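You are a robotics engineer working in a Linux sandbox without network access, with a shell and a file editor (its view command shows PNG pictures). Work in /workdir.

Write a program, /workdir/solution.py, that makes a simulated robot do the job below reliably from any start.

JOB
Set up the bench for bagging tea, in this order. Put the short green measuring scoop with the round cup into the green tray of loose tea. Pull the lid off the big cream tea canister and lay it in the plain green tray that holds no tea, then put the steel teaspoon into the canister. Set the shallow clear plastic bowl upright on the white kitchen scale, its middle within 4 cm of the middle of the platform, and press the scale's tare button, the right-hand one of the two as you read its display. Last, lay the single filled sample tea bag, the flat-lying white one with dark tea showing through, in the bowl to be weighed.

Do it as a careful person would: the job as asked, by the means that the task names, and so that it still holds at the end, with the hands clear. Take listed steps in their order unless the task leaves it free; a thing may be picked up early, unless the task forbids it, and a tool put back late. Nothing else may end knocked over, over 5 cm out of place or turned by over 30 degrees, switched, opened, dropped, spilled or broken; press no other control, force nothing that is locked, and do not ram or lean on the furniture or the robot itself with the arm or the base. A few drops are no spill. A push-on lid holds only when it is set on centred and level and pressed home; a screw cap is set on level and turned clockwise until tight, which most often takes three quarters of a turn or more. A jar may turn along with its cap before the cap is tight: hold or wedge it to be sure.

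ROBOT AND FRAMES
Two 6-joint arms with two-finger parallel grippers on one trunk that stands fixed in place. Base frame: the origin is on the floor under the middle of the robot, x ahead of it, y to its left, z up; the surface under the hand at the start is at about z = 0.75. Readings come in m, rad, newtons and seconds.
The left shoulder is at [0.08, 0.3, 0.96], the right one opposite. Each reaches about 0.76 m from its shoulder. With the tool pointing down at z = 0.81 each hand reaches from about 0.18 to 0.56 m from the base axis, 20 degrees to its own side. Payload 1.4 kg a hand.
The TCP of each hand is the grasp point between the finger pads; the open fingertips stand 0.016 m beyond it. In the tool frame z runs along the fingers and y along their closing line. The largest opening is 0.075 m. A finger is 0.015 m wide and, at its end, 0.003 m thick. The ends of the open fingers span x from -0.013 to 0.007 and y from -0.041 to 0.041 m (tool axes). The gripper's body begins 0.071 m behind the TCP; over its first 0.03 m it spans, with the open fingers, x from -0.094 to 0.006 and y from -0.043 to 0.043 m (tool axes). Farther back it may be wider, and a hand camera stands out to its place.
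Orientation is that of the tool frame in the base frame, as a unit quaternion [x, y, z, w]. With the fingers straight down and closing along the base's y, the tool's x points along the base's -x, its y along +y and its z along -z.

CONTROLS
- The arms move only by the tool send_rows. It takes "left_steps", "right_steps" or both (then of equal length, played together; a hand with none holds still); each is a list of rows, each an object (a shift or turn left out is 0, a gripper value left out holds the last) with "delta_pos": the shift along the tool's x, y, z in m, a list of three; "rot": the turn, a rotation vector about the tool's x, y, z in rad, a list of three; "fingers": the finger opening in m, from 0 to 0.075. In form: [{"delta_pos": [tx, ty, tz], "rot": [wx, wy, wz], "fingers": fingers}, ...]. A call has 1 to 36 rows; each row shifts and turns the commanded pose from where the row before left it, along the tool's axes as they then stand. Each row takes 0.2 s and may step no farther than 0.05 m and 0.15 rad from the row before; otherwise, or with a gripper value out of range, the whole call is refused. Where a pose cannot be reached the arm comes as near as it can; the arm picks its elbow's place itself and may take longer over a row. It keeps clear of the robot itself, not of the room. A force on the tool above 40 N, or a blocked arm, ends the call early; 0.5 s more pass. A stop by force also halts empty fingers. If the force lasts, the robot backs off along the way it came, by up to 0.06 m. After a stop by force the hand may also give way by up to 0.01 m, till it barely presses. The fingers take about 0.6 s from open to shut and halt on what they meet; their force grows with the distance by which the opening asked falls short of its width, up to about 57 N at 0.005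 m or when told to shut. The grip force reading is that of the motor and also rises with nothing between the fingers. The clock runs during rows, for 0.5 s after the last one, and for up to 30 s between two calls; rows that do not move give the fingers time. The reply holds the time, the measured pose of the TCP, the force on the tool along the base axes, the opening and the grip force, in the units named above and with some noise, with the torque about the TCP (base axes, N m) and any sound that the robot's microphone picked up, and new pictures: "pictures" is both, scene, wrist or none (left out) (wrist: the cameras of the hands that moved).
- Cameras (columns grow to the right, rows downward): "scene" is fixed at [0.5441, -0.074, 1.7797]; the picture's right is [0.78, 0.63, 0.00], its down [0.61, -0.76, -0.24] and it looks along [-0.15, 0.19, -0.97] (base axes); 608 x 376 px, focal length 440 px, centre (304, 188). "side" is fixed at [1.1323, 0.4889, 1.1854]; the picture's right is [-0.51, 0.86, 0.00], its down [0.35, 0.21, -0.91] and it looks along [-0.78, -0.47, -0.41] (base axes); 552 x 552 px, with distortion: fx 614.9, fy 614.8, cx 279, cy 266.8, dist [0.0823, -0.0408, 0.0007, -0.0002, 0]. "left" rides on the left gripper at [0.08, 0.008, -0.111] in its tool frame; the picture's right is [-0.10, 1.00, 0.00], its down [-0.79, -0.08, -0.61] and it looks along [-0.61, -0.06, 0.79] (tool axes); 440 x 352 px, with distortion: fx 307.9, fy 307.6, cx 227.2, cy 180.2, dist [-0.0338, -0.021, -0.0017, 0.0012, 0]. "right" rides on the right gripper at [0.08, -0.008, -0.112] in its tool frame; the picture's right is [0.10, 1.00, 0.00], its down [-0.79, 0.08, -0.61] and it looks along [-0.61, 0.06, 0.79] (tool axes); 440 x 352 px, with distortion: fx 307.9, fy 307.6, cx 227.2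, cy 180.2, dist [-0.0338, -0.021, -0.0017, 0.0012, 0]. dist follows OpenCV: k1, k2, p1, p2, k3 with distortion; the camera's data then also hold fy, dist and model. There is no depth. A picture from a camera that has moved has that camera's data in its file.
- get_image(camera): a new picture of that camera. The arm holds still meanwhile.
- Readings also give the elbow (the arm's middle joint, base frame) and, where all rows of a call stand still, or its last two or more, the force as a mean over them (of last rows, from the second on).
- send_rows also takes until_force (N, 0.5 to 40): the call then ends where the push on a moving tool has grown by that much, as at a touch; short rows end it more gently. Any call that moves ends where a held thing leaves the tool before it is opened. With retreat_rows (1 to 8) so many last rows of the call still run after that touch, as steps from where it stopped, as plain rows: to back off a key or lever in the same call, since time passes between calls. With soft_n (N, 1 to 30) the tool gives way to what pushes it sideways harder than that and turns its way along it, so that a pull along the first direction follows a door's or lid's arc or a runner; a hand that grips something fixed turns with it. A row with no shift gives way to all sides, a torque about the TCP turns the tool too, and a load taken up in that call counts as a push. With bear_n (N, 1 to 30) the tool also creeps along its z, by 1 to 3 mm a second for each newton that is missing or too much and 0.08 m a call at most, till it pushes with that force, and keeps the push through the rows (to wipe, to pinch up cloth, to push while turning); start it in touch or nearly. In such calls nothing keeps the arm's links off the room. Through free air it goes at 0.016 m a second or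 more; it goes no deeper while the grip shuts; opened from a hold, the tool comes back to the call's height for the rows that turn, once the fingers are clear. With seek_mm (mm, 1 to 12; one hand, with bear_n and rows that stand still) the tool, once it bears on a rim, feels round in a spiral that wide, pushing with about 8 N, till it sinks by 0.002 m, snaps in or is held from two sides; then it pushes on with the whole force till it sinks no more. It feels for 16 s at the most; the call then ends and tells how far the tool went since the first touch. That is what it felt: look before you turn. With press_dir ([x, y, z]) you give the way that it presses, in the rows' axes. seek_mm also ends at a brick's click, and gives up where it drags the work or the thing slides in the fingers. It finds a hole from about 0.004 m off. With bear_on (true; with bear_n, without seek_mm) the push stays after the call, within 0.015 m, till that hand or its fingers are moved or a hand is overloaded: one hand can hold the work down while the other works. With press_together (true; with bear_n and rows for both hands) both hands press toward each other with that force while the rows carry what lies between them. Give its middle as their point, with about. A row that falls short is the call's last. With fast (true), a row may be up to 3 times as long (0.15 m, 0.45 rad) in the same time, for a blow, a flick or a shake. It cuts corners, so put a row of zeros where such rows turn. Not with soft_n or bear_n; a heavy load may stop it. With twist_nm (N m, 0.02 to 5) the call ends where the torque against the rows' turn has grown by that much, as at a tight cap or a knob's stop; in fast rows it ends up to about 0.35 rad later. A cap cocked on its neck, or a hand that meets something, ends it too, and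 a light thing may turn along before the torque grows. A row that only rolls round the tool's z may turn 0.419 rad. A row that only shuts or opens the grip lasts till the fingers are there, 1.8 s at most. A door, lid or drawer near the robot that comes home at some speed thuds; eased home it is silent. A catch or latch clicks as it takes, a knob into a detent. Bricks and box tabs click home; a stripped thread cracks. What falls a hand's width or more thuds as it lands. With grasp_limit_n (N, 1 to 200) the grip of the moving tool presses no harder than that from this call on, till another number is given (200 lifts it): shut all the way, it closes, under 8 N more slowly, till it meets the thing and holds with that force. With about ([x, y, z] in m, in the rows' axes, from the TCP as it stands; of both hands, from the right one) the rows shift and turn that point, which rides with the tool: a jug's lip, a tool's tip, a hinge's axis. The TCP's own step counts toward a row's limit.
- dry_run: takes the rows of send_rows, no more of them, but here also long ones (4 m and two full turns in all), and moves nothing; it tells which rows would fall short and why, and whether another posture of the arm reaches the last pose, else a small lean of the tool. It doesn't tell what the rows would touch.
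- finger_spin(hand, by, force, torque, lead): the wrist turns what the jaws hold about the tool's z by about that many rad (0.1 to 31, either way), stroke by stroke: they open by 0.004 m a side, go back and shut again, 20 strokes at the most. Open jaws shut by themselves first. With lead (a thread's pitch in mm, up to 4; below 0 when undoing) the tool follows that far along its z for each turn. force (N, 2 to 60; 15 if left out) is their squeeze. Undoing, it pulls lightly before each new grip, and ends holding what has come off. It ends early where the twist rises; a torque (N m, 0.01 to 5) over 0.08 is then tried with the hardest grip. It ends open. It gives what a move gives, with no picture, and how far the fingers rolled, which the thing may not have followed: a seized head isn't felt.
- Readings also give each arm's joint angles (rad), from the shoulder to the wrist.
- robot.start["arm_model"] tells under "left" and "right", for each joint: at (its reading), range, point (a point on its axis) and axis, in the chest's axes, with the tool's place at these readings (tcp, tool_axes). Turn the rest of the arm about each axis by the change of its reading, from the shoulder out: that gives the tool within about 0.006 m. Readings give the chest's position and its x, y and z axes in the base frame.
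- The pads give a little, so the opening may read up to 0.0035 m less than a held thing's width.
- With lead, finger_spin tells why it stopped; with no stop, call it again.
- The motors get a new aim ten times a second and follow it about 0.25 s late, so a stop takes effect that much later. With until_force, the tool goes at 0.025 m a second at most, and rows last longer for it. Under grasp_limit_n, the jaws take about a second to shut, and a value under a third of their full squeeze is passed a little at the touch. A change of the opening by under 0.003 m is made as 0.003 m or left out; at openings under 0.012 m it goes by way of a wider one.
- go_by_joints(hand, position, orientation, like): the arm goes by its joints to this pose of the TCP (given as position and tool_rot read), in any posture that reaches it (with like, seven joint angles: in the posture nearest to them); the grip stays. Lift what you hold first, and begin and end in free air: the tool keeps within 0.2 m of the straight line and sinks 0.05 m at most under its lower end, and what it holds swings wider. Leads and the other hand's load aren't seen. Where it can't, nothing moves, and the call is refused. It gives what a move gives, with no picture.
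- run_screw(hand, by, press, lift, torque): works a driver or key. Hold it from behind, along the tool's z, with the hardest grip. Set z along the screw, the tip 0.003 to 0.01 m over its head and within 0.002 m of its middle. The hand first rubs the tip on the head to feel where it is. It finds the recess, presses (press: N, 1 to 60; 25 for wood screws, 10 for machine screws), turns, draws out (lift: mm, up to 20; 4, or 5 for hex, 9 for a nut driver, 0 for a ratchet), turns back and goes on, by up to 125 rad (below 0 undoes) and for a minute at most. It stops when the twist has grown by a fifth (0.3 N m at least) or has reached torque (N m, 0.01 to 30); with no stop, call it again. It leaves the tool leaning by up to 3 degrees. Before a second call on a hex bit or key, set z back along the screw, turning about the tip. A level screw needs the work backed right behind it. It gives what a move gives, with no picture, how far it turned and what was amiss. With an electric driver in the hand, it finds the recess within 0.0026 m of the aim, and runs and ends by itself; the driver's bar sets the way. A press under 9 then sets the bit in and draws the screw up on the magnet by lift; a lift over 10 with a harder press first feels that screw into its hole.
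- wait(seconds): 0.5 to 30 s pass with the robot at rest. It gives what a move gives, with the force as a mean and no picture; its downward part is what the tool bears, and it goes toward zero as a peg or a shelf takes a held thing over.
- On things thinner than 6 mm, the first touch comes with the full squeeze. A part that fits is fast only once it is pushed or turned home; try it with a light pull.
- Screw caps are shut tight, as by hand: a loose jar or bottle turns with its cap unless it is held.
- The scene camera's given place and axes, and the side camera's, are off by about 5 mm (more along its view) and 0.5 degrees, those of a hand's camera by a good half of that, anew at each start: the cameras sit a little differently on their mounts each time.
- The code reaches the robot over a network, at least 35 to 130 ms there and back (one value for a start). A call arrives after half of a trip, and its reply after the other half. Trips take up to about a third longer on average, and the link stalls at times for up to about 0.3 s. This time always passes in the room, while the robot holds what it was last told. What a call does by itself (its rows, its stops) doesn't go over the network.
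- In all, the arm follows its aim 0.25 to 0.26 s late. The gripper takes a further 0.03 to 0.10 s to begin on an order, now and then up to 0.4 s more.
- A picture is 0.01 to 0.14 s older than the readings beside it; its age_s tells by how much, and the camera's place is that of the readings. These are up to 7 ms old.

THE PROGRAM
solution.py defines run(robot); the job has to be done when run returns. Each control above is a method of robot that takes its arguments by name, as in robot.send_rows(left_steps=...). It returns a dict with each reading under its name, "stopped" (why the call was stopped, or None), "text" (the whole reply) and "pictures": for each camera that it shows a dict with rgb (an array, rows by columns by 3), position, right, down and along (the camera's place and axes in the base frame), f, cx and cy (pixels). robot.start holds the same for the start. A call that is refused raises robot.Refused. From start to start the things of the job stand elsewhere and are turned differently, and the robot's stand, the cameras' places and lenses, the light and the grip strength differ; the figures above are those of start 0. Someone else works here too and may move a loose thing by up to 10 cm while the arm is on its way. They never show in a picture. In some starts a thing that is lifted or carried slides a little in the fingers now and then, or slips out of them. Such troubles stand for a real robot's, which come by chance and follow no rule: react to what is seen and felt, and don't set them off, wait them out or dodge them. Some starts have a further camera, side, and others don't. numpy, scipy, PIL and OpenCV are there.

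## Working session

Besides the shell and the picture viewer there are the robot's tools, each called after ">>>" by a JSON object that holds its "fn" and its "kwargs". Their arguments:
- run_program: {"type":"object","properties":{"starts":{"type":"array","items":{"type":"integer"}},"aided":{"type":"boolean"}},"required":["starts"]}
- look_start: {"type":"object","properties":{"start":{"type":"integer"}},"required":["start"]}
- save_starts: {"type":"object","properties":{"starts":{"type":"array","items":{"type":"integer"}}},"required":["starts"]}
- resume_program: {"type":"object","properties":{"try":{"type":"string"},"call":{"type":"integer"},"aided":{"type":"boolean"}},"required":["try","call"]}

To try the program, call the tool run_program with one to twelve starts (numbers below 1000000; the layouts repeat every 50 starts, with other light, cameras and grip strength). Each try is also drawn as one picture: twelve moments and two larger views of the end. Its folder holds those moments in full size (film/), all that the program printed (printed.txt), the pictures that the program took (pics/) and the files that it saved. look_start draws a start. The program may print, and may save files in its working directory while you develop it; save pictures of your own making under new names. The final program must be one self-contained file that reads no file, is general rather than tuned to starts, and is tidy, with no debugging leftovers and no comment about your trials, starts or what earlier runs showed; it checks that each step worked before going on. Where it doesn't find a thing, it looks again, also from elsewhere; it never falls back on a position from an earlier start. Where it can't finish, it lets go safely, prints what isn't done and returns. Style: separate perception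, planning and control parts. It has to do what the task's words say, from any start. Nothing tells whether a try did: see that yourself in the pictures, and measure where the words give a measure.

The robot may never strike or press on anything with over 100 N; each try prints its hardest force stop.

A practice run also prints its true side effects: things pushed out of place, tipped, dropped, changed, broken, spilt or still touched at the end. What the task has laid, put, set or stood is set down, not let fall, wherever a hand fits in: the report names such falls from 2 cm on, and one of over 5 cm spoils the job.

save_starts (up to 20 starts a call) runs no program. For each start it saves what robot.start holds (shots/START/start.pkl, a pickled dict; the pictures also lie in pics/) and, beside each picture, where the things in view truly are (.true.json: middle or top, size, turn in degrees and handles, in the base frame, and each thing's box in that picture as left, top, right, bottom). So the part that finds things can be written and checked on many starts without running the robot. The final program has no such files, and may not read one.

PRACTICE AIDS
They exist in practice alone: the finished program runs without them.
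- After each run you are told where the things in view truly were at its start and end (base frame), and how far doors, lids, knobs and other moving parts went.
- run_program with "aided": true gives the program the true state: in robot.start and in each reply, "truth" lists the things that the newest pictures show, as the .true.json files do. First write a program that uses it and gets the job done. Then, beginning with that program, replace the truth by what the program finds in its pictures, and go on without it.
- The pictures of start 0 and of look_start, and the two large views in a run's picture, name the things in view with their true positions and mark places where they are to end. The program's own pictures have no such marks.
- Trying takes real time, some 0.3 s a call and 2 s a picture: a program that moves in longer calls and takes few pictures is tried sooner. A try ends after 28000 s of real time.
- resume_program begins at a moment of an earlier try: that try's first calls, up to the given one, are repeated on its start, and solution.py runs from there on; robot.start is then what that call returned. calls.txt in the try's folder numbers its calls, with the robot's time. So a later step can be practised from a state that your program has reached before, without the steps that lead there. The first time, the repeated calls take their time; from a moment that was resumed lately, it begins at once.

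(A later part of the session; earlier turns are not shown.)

```bash
cd /workdir && cat src/10_head.py src/40_control.py
```

```text
"""Sets up the bench for bagging tea: scoop, lid, teaspoon, bowl, tare button, sample bag.

Parts: measures and geometry, perception, planning, control, and the steps of the job.
All lengths are in metres and all places in the robot's base frame.
"""
import copy
import re
from dataclasses import dataclass, replace
from functools import partial

import cv2
import numpy as np
from scipy.linalg import block_diag
from scipy.spatial.transform import Rotation, Slerp

# =====================================================================================
# Measures and geometry
# =====================================================================================

TABLE_Z = 0.75
TRAY_HALF = np.array([0.1440, 0.0765])     # half length and half width over the flange
TRAY_HEIGHT = 0.060
TRAY_FLOOR = 0.004
TEA_DEPTH = 0.018
SCOOP_RADIUS = 0.0252
SCOOP_HEIGHT = 0.025
SCOOP_HANDLE = 0.049                       # from the cup's middle to the handle's end
CAN_RADIUS = 0.058
CAN_HEIGHT = 0.100
LID_RADIUS = 0.061
LID_SEAT = 0.086                           # the lid's lower edge above the canister's foot
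KNOB_HEIGHT = 0.038                        # the knob's middle above the lid's lower edge
BOWL_RADIUS = 0.0795
BOWL_HEIGHT = 0.038
PLATFORM_RADIUS = 0.052
PLATFORM_HEIGHT = 0.032
TARE_BUTTON = np.array([-0.090, -0.0105, 0.024])   # scale's frame: x away from the reader
BAG_HALF = np.array([0.050, 0.036])
BASKET_HALF = np.array([0.156, 0.068])
BASKET_HEIGHT = 0.073
CLUTTER_HALF = np.array([0.16, 0.15])      # kept clear of beside the plain tray, whatever stands there
CLUTTER_HEIGHT = 0.125
SAFE_LEVEL = TABLE_Z + 0.17                # an empty hand at this height passes over everything

OPEN = 0.075
FINGER_TIP = 0.016                         # the fingertips beyond the TCP
UP = np.array([0.0, 0.0, 1.0])
TOOL_DOWN = np.diag([-1.0, 1.0, -1.0])


def rotation(vector):
    return Rotation.from_rotvec(vector).as_matrix()


def rotation_vector(matrix):
    return Rotation.from_matrix(matrix).as_rotvec()


def transposed(matrix):
    return np.swapaxes(matrix, -1, -2)


def turn(axis, angle):
    """Rotation about the axis 'x', 'y' or 'z'; an array of angles gives an array of them."""
    return rotation(np.multiply.outer(angle, np.eye(3)['xyz'.index(axis)]))


def direction(angle):
    """Level unit vector(s) at this angle from the base's x."""
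    return np.stack([np.cos(angle), np.sin(angle), np.zeros_like(angle, dtype=float)], -1)


def sweep(first, last, step):
    """Angles in rad from the first to the last, which are given in degrees like the step."""
    return np.radians(np.arange(first, last + step / 2, step))


def bearing(vector):
    return np.arctan2(vector[..., 1], vector[..., 0])


def wrap(angle):
    return (angle + np.pi) % (2 * np.pi) - np.pi


def limited(vector, length):
    return vector * min(1.0, length / max(np.linalg.norm(vector), 1e-9))


def level_distance(a, b):
    return float(np.linalg.norm((np.asarray(a) - b)[:2]))


def tool_axes(heading, pitch, roll=0.0, lean=0.0):
    """Tool pointing down, pitched toward the heading, rolled, then leant about its closing line."""
    return turn('z', heading) @ turn('y', -pitch) @ TOOL_DOWN @ turn('z', roll) @ turn('y', lean)


def ring(radius, z=0.0, count=48, middle=(0.0, 0.0)):
    return direction(np.arange(count) * 2 * np.pi / count) * radius + [middle[0], middle[1], z]


def between(at, marks, points):
    """Points interpolated at these values of a parameter that has the marks at the given points."""
    return np.stack([np.interp(at, marks, column) for column in points.T], 1)


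def path(corners, step=0.004):
    """Evenly spaced points along the line through these corners."""
    corners = np.array(corners, float)
    run = np.r_[0, np.cumsum(np.linalg.norm(np.diff(corners, axis=0), axis=1))]
    count = max(1, round(run[-1] / step))
    return between((np.arange(count) + 0.5) * run[-1] / count, run, corners)


def frame(half, z, step=0.008, middle=0.0):
    """Points round a level rectangle."""
    signs = ((1, 1), (-1, 1), (-1, -1), (1, -1), (1, 1))
    return path([(middle + a * half[0], b * half[1], z) for a, b in signs], step)


def both_sides(points):
    """The points, then their mirror image about the x-z plane in reverse order."""
    return np.r_[points, points[::-1] * [1, -1, 1]]


def grid(*values):
    """All combinations of the values, one flat array for each."""
    return [a.ravel() for a in np.meshgrid(*values, indexing='ij')]


def apply(axes, vector):
    """Turns vector(s) by rotation(s)."""
    return np.einsum('...ij,...j->...i', axes, vector)


@dataclass
class Thing:
    """Where a thing stands: the origin of its shape (on its foot) and its turn about z."""
    kind: str
    place: np.ndarray
    yaw: float = 0.0
    level: float = TABLE_Z      # the height of what it stands on

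    def point(self, local):
        return self.place + np.asarray(local) @ turn('z', self.yaw).T

    def shifted(self, vector):
        return replace(self, place=self.place + vector)

    def local(self, point):
        return (np.asarray(point) - self.place) @ turn('z', self.yaw)


def standing(kind, place, level):
    return Thing(kind, np.r_[place[:2], level], level=level)


# =====================================================================================
# Control
# =====================================================================================

class Interrupted(Exception):
    """A step went otherwise than planned and has to be begun afresh."""


class Arm:
    """Moves one arm. It keeps the pose last commanded, since the soft joints trail it.

    Axes given to its moves are the true ones; the aim and the routes are kept as read.
    """

    MAX_ROWS = 36
    MAX_TURN = 0.12       # in one row
    MAX_LEAD = 0.022      # how far the command may run ahead of the hand while it settles
    STILL = {'delta_pos': [0.0, 0.0, 0.0]}

    def __init__(self, robot, side):
        self.robot, self.side = robot, side
        self.kinematics = Kinematics(robot.start['arm_model'][side], np.array(robot.start['chest position']))
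        self.camera = HandCamera(self.kinematics)
        self.load = None      # points round what the hand holds, in the tool frame
        self.clicked = False
        self.read(robot.start)
        self.aim_place, self.aim_axes = self.place, self.read_axes

    @property
    def axes(self):
        return self.kinematics.as_true(self.place, self.read_axes)

    def read(self, reply):
        self.reply = reply
        self.place = np.array(reply[f'{self.side}_position'])
        self.read_axes = Rotation.from_quat(reply[f'{self.side}_tool_rot']).as_matrix()
        self.opening = reply[f'{self.side}_opening']
        self.clicked |= bool(re.search(r'heard: .*click', reply.get('text', '')))

    def send(self, rows, **options):
        for first in range(0, len(rows), self.MAX_ROWS):
            try:
                self.read(self.robot.send_rows(**{f'{self.side}_steps': rows[first:first + self.MAX_ROWS]}, **options))
                trouble = self.reply['stopped'] or ('out of reach' in self.reply['text'] and 'it fell short')
            except self.robot.Refused as refusal:
                trouble = refusal
            if trouble:
                self.aim_place, self.aim_axes = self.place, self.read_axes
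                raise Interrupted(f'the {self.side} arm was stopped: {trouble}')

    def shun(self):
        """Later plans keep away from the pose that the hand is in."""
        self.kinematics.shunned.append((self.place, self.axes))

    def follow(self, places, read_axes, pace, opening=None):
        """Commands a move through these poses, by no more than the pace in a row."""
        places = np.r_[self.aim_place[None], places]
        turns = Rotation.from_matrix(np.r_[self.aim_axes[None], read_axes])
        lengths, angles = np.linalg.norm(np.diff(places, axis=0), axis=1), (turns[:-1].inv() * turns[1:]).magnitude()
        marks = np.r_[0, np.cumsum(np.maximum(lengths / pace, angles / self.MAX_TURN) + 1e-6)]
        at = np.linspace(0, marks[-1], int(marks[-1]) + 2)[1:]
        rows = []
        for place, axes in zip(between(at, marks, places), Slerp(marks, turns)(at).as_matrix()):
            rows.append({'delta_pos': ((place - self.aim_place) @ self.aim_axes).tolist(),
                         'rot': rotation_vector(self.aim_axes.T @ axes).tolist()})
            self.aim_place, self.aim_axes = place, axes
        if opening is not None:
            rows[0]['fingers'] = opening
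        self.send(rows)

    def shift(self, vector, pace=0.02):
        self.follow([self.aim_place + vector], [self.aim_axes], pace)

    def reach(self, place, axes, tolerance=0.0015, tries=4, pace=0.02):
        """Moves straight until the hand itself, and not just the command, is at this pose."""
        read_axes = self.kinematics.as_read(place, axes)
        for _ in range(tries):
            miss, twist = place - self.place, rotation_vector(read_axes @ self.read_axes.T)
            if np.linalg.norm(miss) < tolerance and np.linalg.norm(twist) < 0.02:
                break
            lead, swing = self.aim_place - self.place, rotation_vector(self.aim_axes @ self.read_axes.T)
            self.follow([place + limited(lead, self.MAX_LEAD)], [rotation(limited(swing, 0.06)) @ read_axes], pace)

    def travel(self, place, axes, obstacles, lowest=SAFE_LEVEL, opening=None):
        """Rises, swings over the obstacles, setting the fingers meanwhile, and comes down to about this pose."""
        goal = (place, self.kinematics.as_read(place, axes))
        places, read_axes = plan_route(self.kinematics, (self.place, self.read_axes), goal,
                                       max(self.opening, opening or 0.0), obstacles, lowest, self.load)
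        pace = 0.045 if self.load is None else 0.028
        if places[0, 2] > self.place[2] + 0.002:
            self.reach(places[0], self.axes, 0.008, 2, pace)
        self.follow(places, read_axes, pace, opening)
        if places[-1, 2] > place[2] + 0.002:
            self.follow([place], [goal[1]], 0.025)

    def lower(self, place, axes, deeper=0.0, firmness=0.006, lasting=0.002):
        """Lines up above this place and descends on it."""
        self.reach(place + 0.03 * UP, axes, 0.002, 3)
        self.descend(place, deeper, firmness, lasting)

    def descend(self, place, deeper=0.0, firmness=0.006, lasting=0.002):
        """Comes down from free air above this place to that much below it, or until something bears the hand.

        It is borne once it lags its command by the firmness more than in free air; that is then eased to lasting.
        """
        self.shift(-0.016 * UP, 0.008)
        trail = self.place[2] - self.aim_place[2]
        while self.place[2] > place[2] - deeper + 0.001:
            press = self.place[2] - self.aim_place[2] - trail
            stepped(self, place, press)
            if press > firmness:
                self.shift((press - lasting) * UP)
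                break
            sideways = limited((place - self.place)[:2], 0.004) * 0.7 * (press < 0.003)
            self.shift(np.r_[sideways, -np.clip(self.place[2] - place[2] + deeper, 0.002, 0.004)])

    def press(self, place, axes):
        """Pushes down on a button at this place, a little past its click. Tells whether it has clicked."""
        self.clicked = False
        self.lower(place, axes)
        note('touch', 'tare', self, place, axes)
        while not self.clicked and self.place[2] - self.aim_place[2] < 0.028 and self.place[2] > place[2] - 0.015:
            self.shift(-0.004 * UP)
            note('press', 'tare', self, place, axes)
        self.shift(-0.009 * UP)
        note('pressed', 'tare', self, place, axes)
        return self.clicked

    def rise(self, height):
        """Goes straight up by about this much, gently at first."""
        place, axes = self.place, self.axes
        height = min(height, ceiling(self.kinematics, place, self.read_axes) - place[2])
        self.follow([place + min(height, 0.02) * UP], [self.read_axes], 0.007)
        self.reach(place + height * UP, axes, 0.012, 2, 0.012)

    def grip(self, opening, force=200):
        """Sets the fingers. A soft thing that gives way between them can stop the call, which is then given again."""
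        try:
            self.send([{'fingers': opening}], grasp_limit_n=force)
        except Interrupted:
            self.send([{'fingers': opening}], grasp_limit_n=force)

    def look(self):
        """A view from the hand's camera, without what the hand holds."""
        self.send([self.STILL], pictures='wrist')
        view = self.camera.view(self.reply['pictures'][self.side], self.place, self.read_axes, self.opening)
        if self.load is not None:
            view.hide(self.place + self.load @ self.axes.T, 0.006)
        return view

    def hide_in(self, view):
        """Marks what the arm and its load cover in another camera's view."""
        elbow, pitch_joint, centre, _ = self.kinematics.chain(self.kinematics.inverse(self.place, self.read_axes)[0])
        joints = np.array([self.kinematics.base, elbow, pitch_joint, centre])
        for link, radius in enumerate((0.06, 0.055, 0.07)):
            view.hide(joints[link:link + 2], radius)
        view.hide(self.place + hand_balls(self.opening)[:, :3] @ self.axes.T, 0.025)
        if self.load is not None:
            view.hide(self.place + self.load @ self.axes.T, 0.015)
```

```bash
cd /workdir && cat src/35_plan.py && cat tools/brief.sh && cat dev/harness.py | head -120
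```

```text
# ----- How to take and where to put each thing ---------------------------------------

@dataclass
class Grasps:
    """Ways to take a thing: where the fingers meet it, the tool's axes, and how well each is liked."""
    contacts: np.ndarray
    axes: np.ndarray
    liking: np.ndarray
    seated: np.ndarray = None     # axes that would take it untilted, where the grip tilts it


@dataclass
class Rests:
    """Ways to put a thing down: the spot under its anchor, its axes, and how well each is liked."""
    spots: np.ndarray
    axes: np.ndarray
    liking: np.ndarray


@dataclass
class Handling:
    grasps: callable
    pad: np.ndarray        # the point between the fingers that meets the thing, in the tool frame
    body: np.ndarray       # points round the thing, in its frame
    opening: float         # on the way in and out
    widths: tuple          # the opening reads between these while the thing is held
    hover: float           # how far above the grasp the last look is taken
    entry: float           # from how far above it is lowered into its place
    shut: float = 0.0
    squeeze: float = 200
    flat: bool = False     # it is taken with the fingertips on the table
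    sink: float = 0.01     # how far below the planned height it is lowered at most
    snug: float = 0.0      # how far it is slid toward its lower side before it is let go
    anchor: tuple = (0.0, 0.0, 0.0)


@dataclass
class Hold:
    """A pose in which a hand takes a thing, in the thing's frame, and the thing's pose in that hand."""
    local_place: np.ndarray
    local_axes: np.ndarray
    thing_place: np.ndarray
    thing_axes: np.ndarray

    def pose(self, thing):
        return thing.point(self.local_place), turn('z', thing.yaw) @ self.local_axes

    def in_hand(self, points):
        return self.thing_place + points @ self.thing_axes.T


def rim_pinches(thing, heading, radius, height, wall_slope):
    """One finger inside a cup and one outside, on the side toward the shoulder."""
    swing, pitch, roll, lean = grid(sweep(-60, 60, 7.5), sweep(18, 50, 4), np.radians([-90, 90]), sweep(-22, -2, 5))
    liking = -0.25 * np.abs(swing) - np.abs(pitch - wall_slope) - 0.5 * np.abs(lean + np.radians(12))
    contacts = thing.place + height * UP - radius * direction(heading + swing)
    axes, seated = (tool_axes(heading + swing, angle, roll, lean) for angle in (pitch, wall_slope))
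    return Grasps(contacts, axes, liking, seated)


def scoop_grasps(scoop, heading):
    grasps = rim_pinches(scoop, heading, 0.0215, 0.013, np.radians(18))
    from_handle = np.abs(bearing(scoop.local(grasps.contacts)))
    grasps.liking -= 3 * np.maximum(np.radians(62) - from_handle, 0)
    return grasps


def bowl_grasps(bowl, heading):
    return rim_pinches(bowl, heading, 0.072, 0.021, np.radians(22))


def knob_grasps(lid, heading):
    swing, pitch, roll = grid(sweep(-20, 20, 20), sweep(0, 40, 5), sweep(-90, 90, 45))
    liking = -0.25 * np.abs(swing) - 0.3 * np.abs(pitch - np.radians(15)) - 0.2 * np.abs(roll)
    contacts = np.tile(lid.place + KNOB_HEIGHT * UP, (len(roll), 1))
    return Grasps(contacts, tool_axes(heading + swing, pitch, roll), liking)


def across_grasps(thing, alongs, pitches, tilts):
    """The fingers close across a flat thing, their tips on the table, best at the first of the places along it."""
    along, reverse, pitch, tilt = grid(alongs, [0, np.pi], pitches, tilts)
    axes = turn('z', thing.yaw + reverse) @ turn('x', tilt) @ tool_axes(0.0, pitch)
    liking = -0.4 * np.abs(pitch - np.radians(5)) - 13 * tilt ** 2 - 10 * np.abs(along - alongs[0])
    return Grasps(thing.point(along[:, None] * [1, 0, 0]), axes, liking)


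def spoon_grasps(spoon, _heading):
    return across_grasps(spoon, [-0.026, -0.036, -0.046], sweep(-40, 40, 5), sweep(-16, 16, 8))


def bag_grasps(bag, _heading):
    return across_grasps(bag, [-0.020], sweep(-20, 40, 5), [0.0])


HANDLING = {
    'scoop': Handling(
        scoop_grasps, pad=np.array([0, 0, 0.014]),
        body=np.r_[ring(0.018, 0.0, 8), ring(SCOOP_RADIUS, SCOOP_HEIGHT, 8), [[SCOOP_HANDLE, 0, SCOOP_HEIGHT]]],
        opening=0.024, widths=(0.0012, 0.012), hover=0.05, entry=0.06, squeeze=15),
    'lid': Handling(
        knob_grasps, pad=np.array([-0.002, 0, 0.009]), body=ring(LID_RADIUS, 0.0, 24),
        opening=0.046, widths=(0.012, 0.027), hover=0.04, entry=0.07, snug=0.012),
    'spoon': Handling(
        spoon_grasps, pad=np.array([0.001, 0, 0.016]), body=path([(-0.07, 0, 0.003), (0.072, 0, 0.005)], 0.01),
        opening=0.026, widths=(0.0007, 0.014), hover=0.045, entry=0.11, squeeze=30, flat=True, sink=0.014,
        anchor=(0.07, 0, 0.005)),
    'bowl': Handling(
        bowl_grasps, pad=np.array([0, 0, 0.014]), body=np.r_[ring(0.047, 0.0, 12), ring(BOWL_RADIUS, BOWL_HEIGHT, 16)],
        opening=0.030, widths=(0.0012, 0.014), hover=0.05, entry=0.04, squeeze=20),
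    'bag': Handling(
        bag_grasps, pad=np.array([0.003, 0, 0.016]), body=frame(BAG_HALF - 0.008, 0.0, 0.02),
        opening=OPEN, widths=(0.03, 0.06), hover=0.03, entry=0.05, shut=0.038, flat=True, sink=-0.004),
}


def upright_rests(spots, spot_liking, most_tilt):
    """Any turn about z on any of the spots, tilted no more than this."""
    tilts = np.r_[[[0, 0, 0]], *(ring(tilt, count=8) for tilt in np.radians([most_tilt / 2, most_tilt]))]
    spot, yaw, tilt = grid(np.arange(len(spots)), sweep(0, 348, 12), np.arange(len(tilts)))
    liking = spot_liking[spot] - 1.5 * np.linalg.norm(tilts[tilt], axis=1)
    return Rests(spots[spot], rotation(tilts[tilt]) @ turn('z', yaw), liking)


TEA_SPOTS = np.array([(x, 0, TEA_DEPTH) for x in (-0.075, -0.06, -0.04, 0.04, 0.06, 0.075)])


def scoop_rests(tea_tray, bare):
    """On the tea, where it is bare."""
    return upright_rests(tea_tray.point(TEA_SPOTS), 2 * (bare - bare.max()), 16)


def lid_rests(tray):
    """The lid is wider than the tray's floor, so it is laid with one edge on the floor and one against the wall."""
    along, side, nod, yaw = grid([-0.045, -0.02, 0.0, 0.02, 0.045], [-1, 1], sweep(-8, 8, 4), sweep(0, 348, 12))
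    axes = turn('z', tray.yaw) @ turn('y', nod) @ turn('x', side * np.radians(30)) @ turn('z', yaw)
    spots = tray.point(np.c_[along, side * 0.010, np.full(len(side), TRAY_FLOOR)])
    return Rests(spots, axes, -1.5 * np.abs(nod) - 2 * np.abs(along))


def spoon_rests(canister):
    """Its head in the tea, as deep as the hand gets it, and its handle slanting up to just inside the rim."""
    height, slant, toward, spin = grid([0.01, 0.02, 0.03], sweep(20, 36, 8), sweep(0, 345, 15), sweep(0, 345, 15))
    axes = turn('z', toward) @ turn('y', np.pi / 2 - slant) @ turn('x', spin)
    past_middle = np.maximum((CAN_HEIGHT + 0.01 - height) * np.tan(slant) - 0.044, 0.0)
    return Rests(canister.place + height[:, None] * UP + past_middle[:, None] * direction(toward), axes,
                 -0.5 * np.abs(slant - np.radians(28)) - 20 * (height - 0.01))


def bowl_rests(scale, neighbours):
    """Near the platform's middle, where it leaves the buttons free and touches none of the neighbours."""
    offsets = np.c_[(*grid([0.004, 0.01], np.arange(-0.016, 0.017, 0.004), [PLATFORM_HEIGHT]),)]
    spots = scale.point(offsets)
    rims = spots[:, None] + ring(BOWL_RADIUS, BOWL_HEIGHT - 0.012)
    gaps = np.min([np.full(len(spots), 0.015)] + [thing_distance(thing, rims).min(1) for thing in neighbours], 0)
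    best = np.argmax(gaps - 0.3 * np.linalg.norm(offsets[:, :2] - [0.01, 0], axis=1))
    return upright_rests(spots[[best]], np.zeros(1), 10)


def bag_rests(bowl):
    return upright_rests(bowl.point([[0, 0, 0.005]]), np.zeros(1), 12)


def plan_release(kinematics, handling, hold, rests, obstacles):
    """The best pose of the hand for putting down what it holds, with its merit."""
    axes = rests.axes @ hold.thing_axes.T
    origins = rests.spots - apply(rests.axes, handling.anchor)
    origins[:, 2] = rests.spots[:, 2] - (rests.axes[:, 2] @ handling.body.T).min(1)
    places = origins - apply(axes, hold.thing_place)
    value = rests.liking - 0.03 * np.linalg.norm(rotation_vector(axes @ TOOL_DOWN), axis=1)
    value += merit(kinematics, places, axes, handling.opening, obstacles, 0.09)
    best = value.argmax()
    return value[best], places[best], axes[best]


def plan_hold(kinematics, thing, rests, obstacles):
    """The best way for this arm to take the thing so that it can also put it down, with its merit."""
    handling = HANDLING[thing.kind]
    grasps = handling.grasps(thing, kinematics.heading(thing.place))
    places = grasps.contacts - grasps.axes @ handling.pad
    values = grasps.liking + merit(kinematics, places, grasps.axes, handling.opening, obstacles, 0.08)
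    seated = grasps.axes if grasps.seated is None else grasps.seated
    best, best_value = None, -np.inf
    for i in np.argsort(-values)[:80]:
        if values[i] <= best_value:
            break
        hold = Hold(thing.local(places[i]), turn('z', -thing.yaw) @ grasps.axes[i],
                    handling.pad + (thing.place - grasps.contacts[i]) @ seated[i], seated[i].T @ turn('z', thing.yaw))
        value = values[i] + plan_release(kinematics, handling, hold, rests, obstacles)[0]
        if value > best_value:
            best, best_value = hold, value
    return best_value, best


PRESSING_TIP = np.array([0.003, 0.0, 0.0155])


def plan_press(kinematics, scale, obstacles):
    """The pose, in the scale's frame, in which the shut fingers touch the tare button, with its merit."""
    button = scale.point(TARE_BUTTON)
    swing, pitch, roll = grid(sweep(-30, 30, 15), sweep(0, 40, 5), sweep(-90, 90, 15))
    axes = tool_axes(kinematics.heading(button) + swing, pitch, roll)
    places = button - axes @ PRESSING_TIP
    values = merit(kinematics, places, axes, 0.0, obstacles, 0.08) - 0.3 * level_distance(button, kinematics.base)
    values -= 0.3 * pitch + 0.2 * np.abs(swing) + 0.1 * np.abs(roll)
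    values -= 1.5 * np.maximum((axes @ turn('y', -CAMERA_SLANT))[:, 2, 2] + 0.6, 0)     # the camera looks down steeply
    best = values.argmax()
    return values[best], Hold(scale.local(places[best]), turn('z', -scale.yaw) @ axes[best], None, None)
#!/bin/sh
# brief.sh RUNPREFIX [pattern]
for f in /workdir/runs/$1*/out.txt; do echo "== $(basename $(dirname $f))"; grep -E "${2:-MOVED|STOPPED|SHORT|ROUTE|Trouble|Not done|VERDICT|Traceback|Error|FAIL|thud}" $f | grep -v "MOVED sample tea bag.*tilt" | cut -c1-${3:-170}; done

# ---------------- development harness ----------------
import builtins, pickle, traceback, time
np.set_printoptions(precision=1,suppress=True,linewidth=220)
_out=open('out.txt','w'); LOG=[]; TRUTH={}; STATE={'n':0,'clock':0}
def dprint(*a): builtins.print(f"[{STATE['n']}|{STATE['clock']:.0f}s]",*a,file=_out,flush=True)
def print(*a): builtins.print(*a); dprint('PRINT',*a)
def mm(v): return np.round(np.asarray(v)*1000).astype(int)
WATCH=('measuring scoop','tea tray','stock canister','spare tray','teaspoon','weighing bowl','scale platform','sample tea bag','lid','pink basket'); LASTPOS={}
class Spy:
    def __init__(s,r): s.r=r; s.start=r.start; s.Refused=r.Refused; s.seen(r.start)
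    def seen(s,rep):
        for t in rep.get('truth') or []:
            n=t['name']; c=np.array(t.get('centre',t.get('top'))); TRUTH[n]=t; FIRST.setdefault(n,c)
            if n in WATCH:
                if n in LASTPOS and np.linalg.norm(c-LASTPOS[n])>0.006 and n!=TNAME.get(STATE.get('held')):
                    dprint('MOVED',n,mm(LASTPOS[n]),'->',mm(c),'tilt',t.get('tilt'),'hands',*(mm(rep[k+'_position']) for k in('left','right') if k+'_position' in rep)); LASTPOS[n]=c
                elif n not in LASTPOS or n==TNAME.get(STATE.get('held')): LASTPOS[n]=c
        STATE['clock']=rep.get('clock',STATE['clock'])
        txt=rep.get('text','')
        for l in txt.split('\n'):
            if 'sound' in l.lower() or 'heard' in l.lower(): dprint('SOUND',l)
        if 'click' in txt: STATE['click']=1
        for l in txt.split('\n'):
            if 'out of reach' in l: dprint('SHORT',l)
        if rep.get('stopped'): dprint('STOPPED',rep['stopped'])
        STATE['last']=rep
        return rep
    def __getattr__(s,n):
        def call(**k):
            STATE['n']+=1
            return s.seen(getattr(s.r,n)(**k))
        return call
TNAME={'scoop':'measuring scoop','canister':'lid','lid':'lid','spoon':'teaspoon','bowl':'weighing bowl','bag':'sample tea bag','tare':'tare button'}
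def tstr(kind):
    if TNAME.get(kind) not in [t['name'] for t in STATE['last'].get('truth') or []]: return ''
    t=TRUTH.get(TNAME.get(kind))
    return '' if not t else f"T{mm(t.get('centre',t.get('top')))} yaw{t.get('yaw',0):.0f} tilt{t.get('tilt',0)} z{mm(t['foot_top_z']) if 'foot_top_z' in t else ''}"
def desc(k,p,A):
    q=k.inverse(p,A)[0]; return 'pit%.0f lat%.0f roll%.0f rm%.2f'%(np.degrees(np.pi-q[1:4].sum()),np.degrees(q[4]-np.pi/2),np.degrees(q[5]),k.room(p,A))
def snap(a,tag,cam=None):
    cam=cam or a.side; r=a.robot.get_image(camera=cam)
    LOG.append(dict(tag=tag,cam=cam,side=a.side,pic=r['pictures'][cam],p=a.place.copy(),R=a.read_axes.copy(),opening=a.opening,truth=r.get('truth'),eps=a.kinematics.wrist_error.copy(),mount=a.camera.mount.copy(),load=a.load))
SNAP=('over',)
def judged(what,score,where): dprint('   JUDGE',what,'%.3f'%score,mm(where) if np.ndim(where) else where)
STEPS=[]
Arm.force=property(lambda a: np.array(a.reply.get(f'{a.side}_mean force', a.reply[f'{a.side}_contact_force'])))
def routed(route,gap):
    if gap<0.012: dprint('   ROUTE gap %.0f'%(1000*gap),mm(route[0][0]),mm(route[0][20]),mm(route[0][-1]))
_likeness=likeness
def likeness(a,b,t):
    r=_likeness(a,b,t)
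    if r<0.85: dprint('   like#%d'%(len(LOG)-1),t.kind,'%.2f'%r)
    return r
def verdict(spy):
    spy.get_image(camera='scene'); T=TRUTH; W=true_things(T); C=lambda n: np.array(T[n].get('centre',T[n].get('top'))); bad=[]
    def inside(n,tray,z): l=W[tray].local(C(n)); return abs(l[0])<0.13 and abs(l[1])<0.06 and l[2]<z
    if not inside('measuring scoop','tea tray',0.06): bad.append('scoop')
    if not inside('lid','plain tray',0.075): bad.append('lid')
    if not(level_distance(C('teaspoon'),C('stock canister'))<0.05 and T['teaspoon']['foot_top_z'][0]<0.82 and C('teaspoon')[2]>0.78): bad.append('spoon')
    d=level_distance(C('weighing bowl'),C('scale platform'))
    if not(d<0.04 and T['weighing bowl'].get('tilt',0)<6 and C('weighing bowl')[2]>0.79): bad.append('bowl')
    if not STATE.get('click'): bad.append('tare')
    if not(level_distance(C('sample tea bag'),C('weighing bowl'))<0.045 and C('sample tea bag')[2]>0.78): bad.append('bag')
    shifts={n:int(1000*level_distance(C(n),FIRST[n])) for n in('tea tray','spare tray','stock canister','scale platform','pink basket') if n in FIRST}
    dprint('VERDICT','FAILED %s'%bad if bad else 'ok','bowl %.0f'%(1000*d),'scoop tilt',T['measuring scoop'].get('tilt'),'bag %.0f'%(1000*level_distance(C('sample tea bag'),C('weighing bowl'))),'shifts',{k:v for k,v in shifts.items() if v>3})
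FIRST={}
def stepped(arm,place,press): STEPS.append('%d/%d/%.0f'%(1000*(arm.place[2]-place[2]),1000*press,arm.force[2]))
def note(tag,kind,arm,place,axes):
    if tag in('lifted','release','over','down','left'): kind=STATE.get('held') or kind
    if STEPS and tag in('at','down','touch'): dprint('    steps z/press/f',' '.join(STEPS)); STEPS.clear()
    if tag in('hold','release'): dprint(tag,kind,arm.side,mm(place),desc(arm.kinematics,place,axes)); return
    if tag=='at': STATE['held']=kind
    if tag=='left': STATE['held']=None
    if tag in SNAP: snap(arm,f'{kind} {tag}')
    dprint(' ',tag,kind,'err',mm(arm.place-place),'deg',np.degrees(rotation_vector(arm.axes@axes.T)),'lead',mm(arm.aim_place-arm.place),'f',arm.force,'open %.1f'%(arm.opening*1000),arm.reply[arm.side+'_gripper_force'],tstr(kind))
_look=Arm.look
def look(a):
    eps=a.kinematics.wrist_error.copy(); cov=a.camera.wrist_covariance.copy(); v=_look(a)
    LOG.append(dict(tag='look',cam=a.side,side=a.side,pic=a.reply['pictures'][a.side],p=a.place.copy(),R=a.read_axes.copy(),opening=a.opening,truth=a.reply.get('truth'),eps=eps,cov=cov,mount=a.camera.mount.copy(),load=a.load))
    STATE['arm']=a
    return v
Arm.look=look
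_scene=Bench.scene_view
def scene_view(b):
    v=_scene(b); r=STATE['last']; LOG.append(dict(tag='scene',cam='scene',pic=r['pictures']['scene'],truth=r.get('truth'),clear=np.packbits(v.clear>0.5))); STATE['arm']=None
    return v
Bench.scene_view=scene_view
def report(g,guess,span,trusted,sure,t0,how):
    try: W=true_things(TRUTH)
    except Exception: W={}
    L=LOOKS[guess.kind]
    t=W.get({'open canister':'canister','scale front':'scale'}.get(guess.kind,guess.kind)); a=STATE.get('arm')
    LOG[-1].setdefault('sights',[]).append((guess.kind,guess.place,guess.yaw,span,trusted,g.thing.place.copy(),g.thing.yaw,g.twist,g.quality))
    LOG[-1]['tag']=f'{how} {guess.kind} {g.quality:.2f}' if a else 'scene'
    dprint(f"   {how}#{len(LOG)-1} {a.side[0] if a else 'S'} {guess.kind} q{g.quality:.2f}{'' if g.quality>=sure else ' FAIL'}",mm(g.thing.place),'yaw%.0f'%np.degrees(g.thing.yaw),
           *(('err',mm(g.thing.place-t.place),'%.0f'%np.degrees(wrap(2*(g.thing.yaw-t.yaw))/2) if L.period else '') if t else ()),*(('tw',np.degrees(g.twist)) if a else ()))
_measure=measure; SEEN=[]
def measure(*a,**k):
    r=_measure(*a,**k); SEEN.append(r[0]); return r
_sight=sight
def sight(view,guess,span,trusted=False):
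    SEEN.clear(); r=_sight(view,guess,span,trusted)
    report(max(SEEN,key=lambda s:s.quality),guess,span,trusted,LOOKS[guess.kind].sure,0,'see'); return r
_confirm=confirm
def confirm(view,thing):
    SEEN.clear(); r=_confirm(view,thing)
    report(SEEN[-1],thing,0.016,True,0 if r else 9,0,'conf'); return r
_run=run
def run(robot):
    try:
        spy=Spy(robot); _run(spy)
        if TRUTH: verdict(spy)
    except Exception: dprint(traceback.format_exc()); raise
    finally: pickle.dump(LOG,open('log.pkl','wb'))
```

```bash
cd /workdir && cat src/45_bench.py src/30_kin.py
```

```text
# =====================================================================================
# Keeping track of the bench
# =====================================================================================

PARKING = {'left': (np.array([0.22, 0.50, 1.0]), tool_axes(np.radians(50), np.radians(5))),
           'right': (np.array([0.26, -0.34, 1.0]), tool_axes(np.radians(-10), np.radians(5)))}
BENCH_MIDDLE, BENCH_SPAN = np.array([0.56, 0.0, TABLE_Z]), (0.28, 0.5)
LOOKOUTS = [np.array([x, y, TABLE_Z]) for x in (0.40, 0.60) for y in (-0.28, -0.09, 0.10, 0.29)]
# The second of each pair shows best from above, so it is placed by its distance from the first.
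NEIGHBOURS = {'tea tray': 'plain tray', 'scale': 'basket'}


class KnownThings(dict):
    """Things by their kind. Asking for one whose place isn't known interrupts the step that needs it."""

    def __missing__(self, kind):
        raise Interrupted(f'the place of the {kind} is not known')


class Bench:
    """Knows where the things are, from the scene camera and, more exactly, from the cameras on the hands."""

    def __init__(self, robot, arms):
        self.robot, self.arms = robot, arms
        self.things = KnownThings()
        self.overhead = {}            # where the scene camera last saw each thing
        self.overhead_views = {}      # and the view in which it did
        self.offset = np.zeros(3)     # from there to where the hands find it
        self.doubted = []             # what the scene camera saw and a hand's camera then didn't
        self.view = None              # the latest view from a hand

    def obstacles(self, *left_out):
        things = [thing for kind, thing in self.things.items() if kind not in left_out]
        if 'plain tray' in self.things:
            tray = self.things['plain tray']
            beside = [tray.point([0, side * (TRAY_HALF[1] + 0.025 + CLUTTER_HALF[1]), 0]) for side in (-1, 1)]
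            things.append(Thing('clutter', max(beside, key=lambda place: place[1]), tray.yaw))
        return things

    def change(self, kind, new_kind):
        """The same thing is from now on known by other looks."""
        for known in (self.things, self.overhead):
            if kind in known:
                known[new_kind] = replace(known.pop(kind), kind=new_kind)
        self.overhead_views[new_kind] = self.overhead_views.get(kind)

    def forget(self, kind):
        self.things.pop(kind, None)
        self.overhead.pop(kind, None)

    def park(self, *arms):
        """Takes these arms out of the way and out of the scene camera's view."""
        for arm in arms:
            place, axes = PARKING[arm.side]
            if np.linalg.norm(arm.place - place) > 0.04:
                arm.travel(place, axes, self.obstacles(), place[2])

    def find(self, view, guess, span, known, trusted=False):
        """Looks for a thing near the guess. The empty bags in the basket are never taken for the sample."""
        basket = known.get('basket') if guess.kind == 'bag' else None
        if basket:
            view = view.without(basket.point(frame(BASKET_HALF - 0.005, BASKET_HEIGHT)))
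        sighting = sight(view, guess, span, trusted)
        return None if sighting and basket and thing_distance(basket, sighting.thing.place) < 0 else sighting

    def supported(self, thing):
        """The thing on the level of what lies under its place."""
        scale = self.things.get('scale front')
        if thing.kind == 'bowl' and scale and level_distance(thing.place, scale.place) < PLATFORM_RADIUS + 0.01:
            return standing(thing.kind, thing.place, TABLE_Z + PLATFORM_HEIGHT)
        return standing(thing.kind, thing.place, TABLE_Z + TRAY_FLOOR * (thing.kind == 'scoop'))

    # ----- With the scene camera -----

    def scene_view(self):
        view = View(self.robot.get_image(camera='scene')['pictures']['scene'])
        for arm in self.arms:
            arm.hide_in(view)
        return view

    def looks_moved(self, kind, view, least_likeness=0.5):
        return kind in self.overhead and likeness(self.overhead_views[kind], view, self.overhead[kind]) < least_likeness

    def shows_as(self, kind, other_kind):
        """Whether a known thing has, from above, these other looks."""
        self.park(*self.arms)
        guess = replace(self.things[kind].shifted(-self.offset), kind=other_kind)
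        return sight(self.scene_view(), guess, 0.05) is not None

    def survey(self, *kinds):
        """Parks the arms and looks for these things from above: near where they were, else over the whole bench."""
        self.park(*self.arms)
        view = self.scene_view()
        for kind in kinds:
            if kind in self.overhead and not self.looks_moved(kind, view, 0.85):
                continue
            guesses = [(self.things[kind].shifted(-self.offset), 0.125)] if kind in self.things else []
            for guess, span in guesses + [(self.supported(Thing(kind, BENCH_MIDDLE)), BENCH_SPAN)]:
                sighting = self.find(view, guess, span, self.overhead)
                if sighting and self.supported(sighting.thing).level != guess.level:
                    sighting = self.find(view, self.supported(sighting.thing), 0.03, self.overhead)
                if sighting and not any(doubt.kind == kind and level_distance(doubt.place, sighting.thing.place) < 0.01
                                        for doubt in self.doubted):
                    self.note_overhead(sighting.thing, view)
                    break
            else:
                self.overhead.pop(kind, None)

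    def note_overhead(self, seen, view):
        """Moves a known thing as far as it has moved in the scene camera, unless a hand has seen that already."""
        known, before, thing = self.things.get(seen.kind), self.overhead.get(seen.kind), seen.shifted(self.offset)
        if known:
            options = [known]
            if before:
                options.append(replace(known.shifted((seen.place - before.place) * [1, 1, 0]), yaw=seen.yaw))
            nearest = min(options, key=lambda option: level_distance(option.place, thing.place))
            if level_distance(nearest.place, thing.place) < 0.035:
                thing = nearest
        self.things[seen.kind], self.overhead[seen.kind], self.overhead_views[seen.kind] = thing, seen, view

    # ----- With the cameras on the hands -----

    def note_sighting(self, arm, sighting):
        if not sighting:
            return None
        arm.camera.learn(sighting)
        self.view = self.view.twisted(sighting.twist)
        thing = self.things[sighting.thing.kind] = sighting.thing
        above, neighbour = self.overhead.get(thing.kind), self.overhead.get(NEIGHBOURS.get(thing.kind))
        if thing.kind in NEIGHBOURS and above and level_distance(above.place, thing.place) < 0.04:
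            self.offset = (thing.place - above.place) * [1, 1, 0]
            if neighbour:
                self.things[neighbour.kind] = neighbour.shifted(self.offset)
        return thing

    def confirm(self, arm, thing):
        """Measures a thing once more from where the hand is."""
        self.view = arm.look()
        return self.note_sighting(arm, confirm(self.view, thing))

    def look_at(self, arm, points, like=None):
        self.park(*(other for other in self.arms if other is not arm))
        value, place, axes = plan_look(arm.kinematics, points, self.obstacles(), like)
        if value == -np.inf:
            raise Interrupted(f'the {arm.side} hand finds no place to look from')
        arm.travel(place, axes, self.obstacles(), opening=OPEN if arm.load is None else None)
        self.view = arm.look()

    def inspect(self, arm, kind, like=None):
        """A known thing as the hand's camera measures it; if it isn't seen from two sides, it has to be found anew."""
        guess = self.things[kind]
        points = guess.point(np.concatenate([outline.points for outline in LOOKS[kind].outlines])[::4])
        for _ in range(2):
            self.look_at(arm, points, like)
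            if kind in NEIGHBOURS.values() and kind in self.overhead:
                return guess
            thing = self.note_sighting(arm, self.find(self.view, guess, 0.12, self.things, trusted=True))
            if thing:
                return thing
            arm.shun()
        if kind in self.overhead:
            self.doubted.append(self.overhead[kind])
        self.forget(kind)
        raise Interrupted(f'the {kind} is not where it was')

    def nearest_arm(self, place):
        return min(self.arms, key=lambda arm: level_distance(arm.kinematics.base, place))

    def seek(self, kind):
        """Looks over the bench with the hands' cameras, place by place."""
        for spot in LOOKOUTS:
            arm = self.nearest_arm(spot)
            self.look_at(arm, spot + ring(0.13, count=16))
            if self.note_sighting(arm, self.find(self.view, self.supported(Thing(kind, spot)), 0.16, self.things)):
                return
        self.doubted.clear()
        raise Interrupted(f'the {kind} was not found')

    def locate(self, *kinds):
        """Makes sure that the places of these things are known, and brings those of the others up to date."""
        self.survey(*dict.fromkeys([*self.overhead, *kinds]))
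        for kind in kinds:
            if kind not in self.things:
                self.seek(kind)


# =====================================================================================
# Planning
# =====================================================================================

class Kinematics:
    """Closed-form kinematics of one arm: a turning shoulder, three pitch joints and a wrist.

    The hand is truly turned from its reading by wrist_error, given in the axes before the last joint.
    """

    MOVING = [0, 1, 3, 4, 5, 6]

    def __init__(self, model, chest):
        at, points, axes = (np.array(model[key]) for key in ('at', 'point', 'axis'))
        self.limits = np.array(model['range'])[self.MOVING]
        self.base = points[0] + chest
        self.sense = np.sign(axes[0][2])
        plane = np.array([np.cross(axes[1], UP), UP])
        upper, fore = plane @ (points[3] - points[1]), plane @ (points[4] - points[3])
        wrist = points[6] + axes[6] * ((points[5] - points[6]) @ axes[6])
        self.shoulder = plane @ (points[1] - points[0])
        self.links = np.linalg.norm([upper, fore, plane @ (wrist - points[4])], axis=1)
        self.zeros = np.array([np.arctan2(*upper) - at[1], np.arctan2(*fore) - at[1] - at[3], 0.0])
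        self.wrist = np.array(model['tool_axes']) @ (wrist - model['tcp'])
        self.wrist_error = np.zeros(3)
        self.shunned = []     # poses in which something went wrong

    def heading(self, point):
        return bearing(point - self.base)

    def chain(self, joints):
        """Elbow, wrist pitch joint and wrist centre, and the axes of the last pitch link."""
        heading = self.sense * joints[..., 0]
        out = direction(heading)
        angles = np.cumsum(joints[..., 1:4], -1) + self.zeros
        points = [self.base + out * self.shoulder[0] + UP * self.shoulder[1]]
        for i, length in enumerate(self.links):
            angle = angles[..., i, None]
            points.append(points[-1] + length * (out * np.sin(angle) + UP * np.cos(angle)))
        return *points[1:], turn('z', heading) @ turn('y', angles[..., 2])

    def forward(self, joints):
        *_, centre, link = self.chain(joints)
        axes = link @ turn('x', self.sense * (joints[..., 4] - np.pi / 2)) @ turn('z', self.sense * joints[..., 5])
        return centre - apply(axes, self.wrist), axes

    def inverse(self, place, axes):
        """Joint angles, and how much room (about in rad; below 0: out of reach) they leave."""
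        centre = place + apply(axes, self.wrist) - self.base
        heading = bearing(centre)
        local = turn('z', -heading) @ axes
        x, z = local[..., 0], local[..., 2]
        pitch = np.arctan2(z[..., 0], z[..., 2]) % (2 * np.pi)
        x_unrolled = turn('y', pitch)[..., 0]
        roll = np.arctan2((x * np.cross(z, x_unrolled)).sum(-1), (x * x_unrolled).sum(-1))
        upper, fore, last = self.links
        out = np.hypot(centre[..., 0], centre[..., 1]) - self.shoulder[0] - last * np.sin(pitch)
        up = centre[..., 2] - self.shoulder[1] - last * np.cos(pitch)
        span, line = np.hypot(out, up), np.arctan2(out, up)
        first = line - np.arccos(np.clip((upper ** 2 + span ** 2 - fore ** 2) / (2 * upper * span), -1, 1))
        second = line + np.arccos(np.clip((fore ** 2 + span ** 2 - upper ** 2) / (2 * fore * span), -1, 1))
        first, second = first - self.zeros[0], second - self.zeros[1]
        joints = np.stack([self.sense * heading, first, second - first, pitch - second,
                           np.pi / 2 - self.sense * np.arcsin(np.clip(z[..., 1], -1, 1)), self.sense * roll], -1)
        room = np.minimum(joints - self.limits[:, 0], self.limits[:, 1] - joints).min(-1)
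        return joints, np.minimum(room, 10 * (upper + fore - span))

    def roll(self, place, axes):
        return turn('z', self.sense * self.inverse(place, axes)[0][..., 5])

    def misreading(self, place, axes):
        roll = self.roll(place, axes)
        return transposed(roll) @ rotation(self.wrist_error) @ roll

    def as_true(self, place, read_axes):
        return read_axes @ self.misreading(place, read_axes)

    def as_read(self, place, true_axes):
        return true_axes @ transposed(self.misreading(place, true_axes))

    def room(self, place, true_axes):
        return self.inverse(place, self.as_read(place, true_axes))[1]


# ----- Keeping clear -----------------------------------------------------------------

CAMERA = np.array([0.080, 0.0, -0.111])
CAMERA_SLANT = np.radians(37.6)


def hand_balls(opening):
    """Balls (x, y, z and radius in the tool frame) round the hand; the last two are its fingertips.

    Along the edges they overlap, so that no thin wall can pass between them.
    """
    balls = [(0.086, 0.0, -0.118, 0.022), (0.05, 0.0, -0.122, 0.008), (0.02, 0.0, -0.125, 0.008),
             (-0.044, 0.0, -0.115, 0.032), (-0.044, 0.0, -0.165, 0.032)]
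    balls += [(x, y, -0.083, 0.012) for x in np.linspace(-0.084, -0.004, 5) for y in (-0.033, 0.0, 0.033)]
    front = [(0.004, -0.015, 0.004), (0.002, -0.04, 0.007), (0.0, -0.065, 0.012)]
    back = [(-0.023, -0.01, 0.003), (-0.047, -0.05, 0.007), (-0.07, -0.064, 0.008), (-0.09, -0.066, 0.009)]
    finger = [*path(front, 0.01), *path(back, 0.009), (0.0, 0.008, 0.003)]
    balls += [(x, side * (opening / 2 + radius), z, radius) for x, z, radius in finger for side in (-1, 1)]
    return np.array(balls)


def box_outline_distance(local, half):
    beyond = np.abs(local[..., :2]) - half
    return np.linalg.norm(np.maximum(beyond, 0), axis=-1) + np.minimum(beyond.max(-1), 0)


def solid_distance(outside, above):
    """Distance to an upright solid, from how far a point lies outside its side and above its top."""
    return np.hypot(np.maximum(outside, 0), np.maximum(above, 0)) + np.minimum(np.maximum(outside, above), 0)


def body_distance(kinematics, points):
    """Distance from points to the robot's trunk, which rises in two steps, and to the arm's own shoulder."""
    x, z, radial = points[..., 0], points[..., 2], np.linalg.norm((points - kinematics.base)[..., :2], axis=-1)
    to_trunk = np.minimum(solid_distance(x - 0.172, z - 0.88), solid_distance(x - 0.11, z - 0.98))
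    return np.minimum(to_trunk, solid_distance(radial - 0.09, z - 1.04))


def thing_distance(thing, points):
    """Distance from points to an upright solid or wall that stands in for the thing."""
    local = thing.local(points)
    radial = np.hypot(local[..., 0], local[..., 1])
    if thing.kind in ('tea tray', 'plain tray'):
        outside, height = np.abs(box_outline_distance(local, TRAY_HALF) + 0.008) - 0.008, TRAY_HEIGHT
    elif thing.kind == 'basket':
        outside, height = box_outline_distance(local, BASKET_HALF), BASKET_HEIGHT
    elif thing.kind == 'clutter':
        outside, height = box_outline_distance(local, CLUTTER_HALF), CLUTTER_HEIGHT
    elif thing.kind in ('scale', 'scale front'):
        outside, height = np.hypot((local[..., 0] + 0.023) * 0.78, local[..., 1]) - 0.068, PLATFORM_HEIGHT
    elif thing.kind == 'open canister':
        outside, height = np.abs(radial - CAN_RADIUS + 0.002) - 0.002, CAN_HEIGHT
    elif thing.kind == 'bowl':
        outside, height = np.abs(radial - BOWL_RADIUS + 0.006) - 0.006, BOWL_HEIGHT
    elif thing.kind == 'canister':
        outside, height = radial - LID_RADIUS, np.where(radial < 0.035, 0.133, 0.11)
    else:
        radius, height = {'lid': (0.05, 0.04), 'scoop': (SCOOP_RADIUS, SCOOP_HEIGHT), 'bag': (0.04, 0.016),
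                          'spoon': (0.01, 0.01)}[thing.kind]
        outside = radial - radius
    return solid_distance(outside, local[..., 2] - height)


def clearance(kinematics, place, axes, opening, obstacles, load=None):
    """The least gap that the hand, wrist, forearm and any load (tool-frame points) leave to what is round them."""
    elbow, pitch_joint, centre, link = kinematics.chain(kinematics.inverse(place, axes)[0])
    balls = hand_balls(opening)
    if load is not None:
        balls = np.r_[np.c_[load, np.zeros(len(load))], balls]
    arm = np.stack([centre + 0.065 * link[..., 0], pitch_joint, 0.7 * pitch_joint + 0.3 * elbow], -2)
    points = np.concatenate([arm, place[..., None, :] + balls[:, :3] @ transposed(axes)], -2)
    above_table = points[..., 2] - TABLE_Z
    above_table[..., -2:] = np.inf
    to_things = [thing_distance(thing, points) for thing in obstacles]
    gaps = np.min([above_table, body_distance(kinematics, points), *to_things], 0)
    return (gaps - np.r_[0.04, 0.045, 0.035, balls[:, 3]]).min(-1)


def merit(kinematics, places, axes, opening, obstacles, rise):
    """0 for poses with ample room and clearance, less for tight ones, minus infinity for unusable ones.

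    The stand-ins for things are larger than they are, so as a last resort the hand may graze them.
    """
    room = np.minimum(kinematics.room(places, axes), kinematics.room(places + rise * UP, axes))
    usable = room > 0.08
    gap = np.zeros(len(room))
    gap[usable] = clearance(kinematics, places[usable], axes[usable], opening, obstacles)
    value = -2 * np.maximum(0.3 - room, 0) - 40 * np.maximum(0.014 - gap, 0) - 400 * np.maximum(-gap, 0)
    for place, shunned_axes in kinematics.shunned:
        unlike = np.linalg.norm(places - place, axis=1) / 0.2 + np.linalg.norm(axes - shunned_axes, axis=(1, 2))
        value -= 0.3 * np.maximum(1 - unlike, 0)
    return np.where(usable & (gap > -0.008), value, -np.inf)


def ceiling(kinematics, place, axes):
    """The height to which the hand can rise straight from this pose as read."""
    places = place + np.arange(0, 0.3, 0.005)[:, None] * UP
    room = kinematics.inverse(places, axes)[1]
    return places[np.r_[room[1:] < min(room[0], 0.1), True].argmax(), 2]


def plan_route(kinematics, start, goal, opening, obstacles, lowest, load=None):
    """Poses as read: straight up from the start, then a swing of the joints to above the goal, no higher than needed.

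    Where the hand can't rise far enough at either end, the shoulder lifts it in between.
    """
    ceilings = [ceiling(kinematics, *end) for end in (start, goal)]
    arch = np.minimum(1.5 * np.sin(np.linspace(0, np.pi, 40)), 1)
    best, best_gap = None, -np.inf
    for level in lowest + np.arange(0, 0.26, 0.012):
        ends = [(np.r_[place[:2], np.clip(level, place[2], top)], axes)
                for (place, axes), top in zip((start, goal), ceilings)]
        joints = np.linspace(*(kinematics.inverse(*end)[0] for end in ends), 40)
        joints[:, 1] -= arch * 2 * max(level - min(ceilings), 0)
        places, axes = kinematics.forward(joints)
        places[[0, -1]], axes[[0, -1]] = zip(*ends)
        gap = clearance(kinematics, places, axes, opening, obstacles, load).min()
        if gap > best_gap + 0.001:
            best, best_gap = (places, axes), gap
        if gap > 0.022:
            break
    routed(best, best_gap)
    return best


# ----- Where to look from ------------------------------------------------------------

def share_in_view(places, axes, points):
    """For poses of the hand: the share of the points that its camera sees past the fingers."""
    local = ((points - places[:, None]) @ axes - CAMERA) @ turn('y', -CAMERA_SLANT)
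    across, up = (local[..., i] / np.maximum(local[..., 2], 1e-3) for i in (1, 0))
    return ((np.abs(across) < 0.58) & (up < 0.48) & ((up > 0.16) | ((np.abs(across) < 0.2) & (up > -0.2)))).mean(1)


def plan_look(kinematics, points, obstacles, like=None):
    """A pose well above the bench from which the camera sees the points, turned like the given axes if it can be."""
    middle = points.mean(0)
    swing, pitch, roll = grid(sweep(-25, 25, 25), sweep(-20, 40, 10), sweep(-135, 135, 45))
    turns = tool_axes(kinematics.heading(middle) + swing, pitch, roll)
    if like is not None:
        turns = np.r_[turns, like[None]]
    chosen, slant, distance = grid(np.arange(len(turns)), sweep(18, 36, 6), np.arange(0.2, 0.46, 0.04))
    axes, rays = turns[chosen], turn('y', -slant)[..., 2]
    places = middle - apply(axes, CAMERA + distance[:, None] * rays)
    liking = 3 * share_in_view(places, axes, points) - 1.5 * distance
    liking -= 1.5 * np.maximum(apply(axes, rays)[:, 2] + 0.8, 0)     # it looks down steeply
    liking -= 0.4 * np.linalg.norm(rotation_vector(axes @ (TOOL_DOWN if like is None else like).T), axis=1) ** 1.5 / 2
    liking[(places[:, 2] < SAFE_LEVEL) | (np.abs(places[:, 1]) > 0.42)] = -np.inf
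    liking += merit(kinematics, places, axes, OPEN, obstacles, 0.0)
    best = liking.argmax()
    return liking[best], places[best], axes[best]
```

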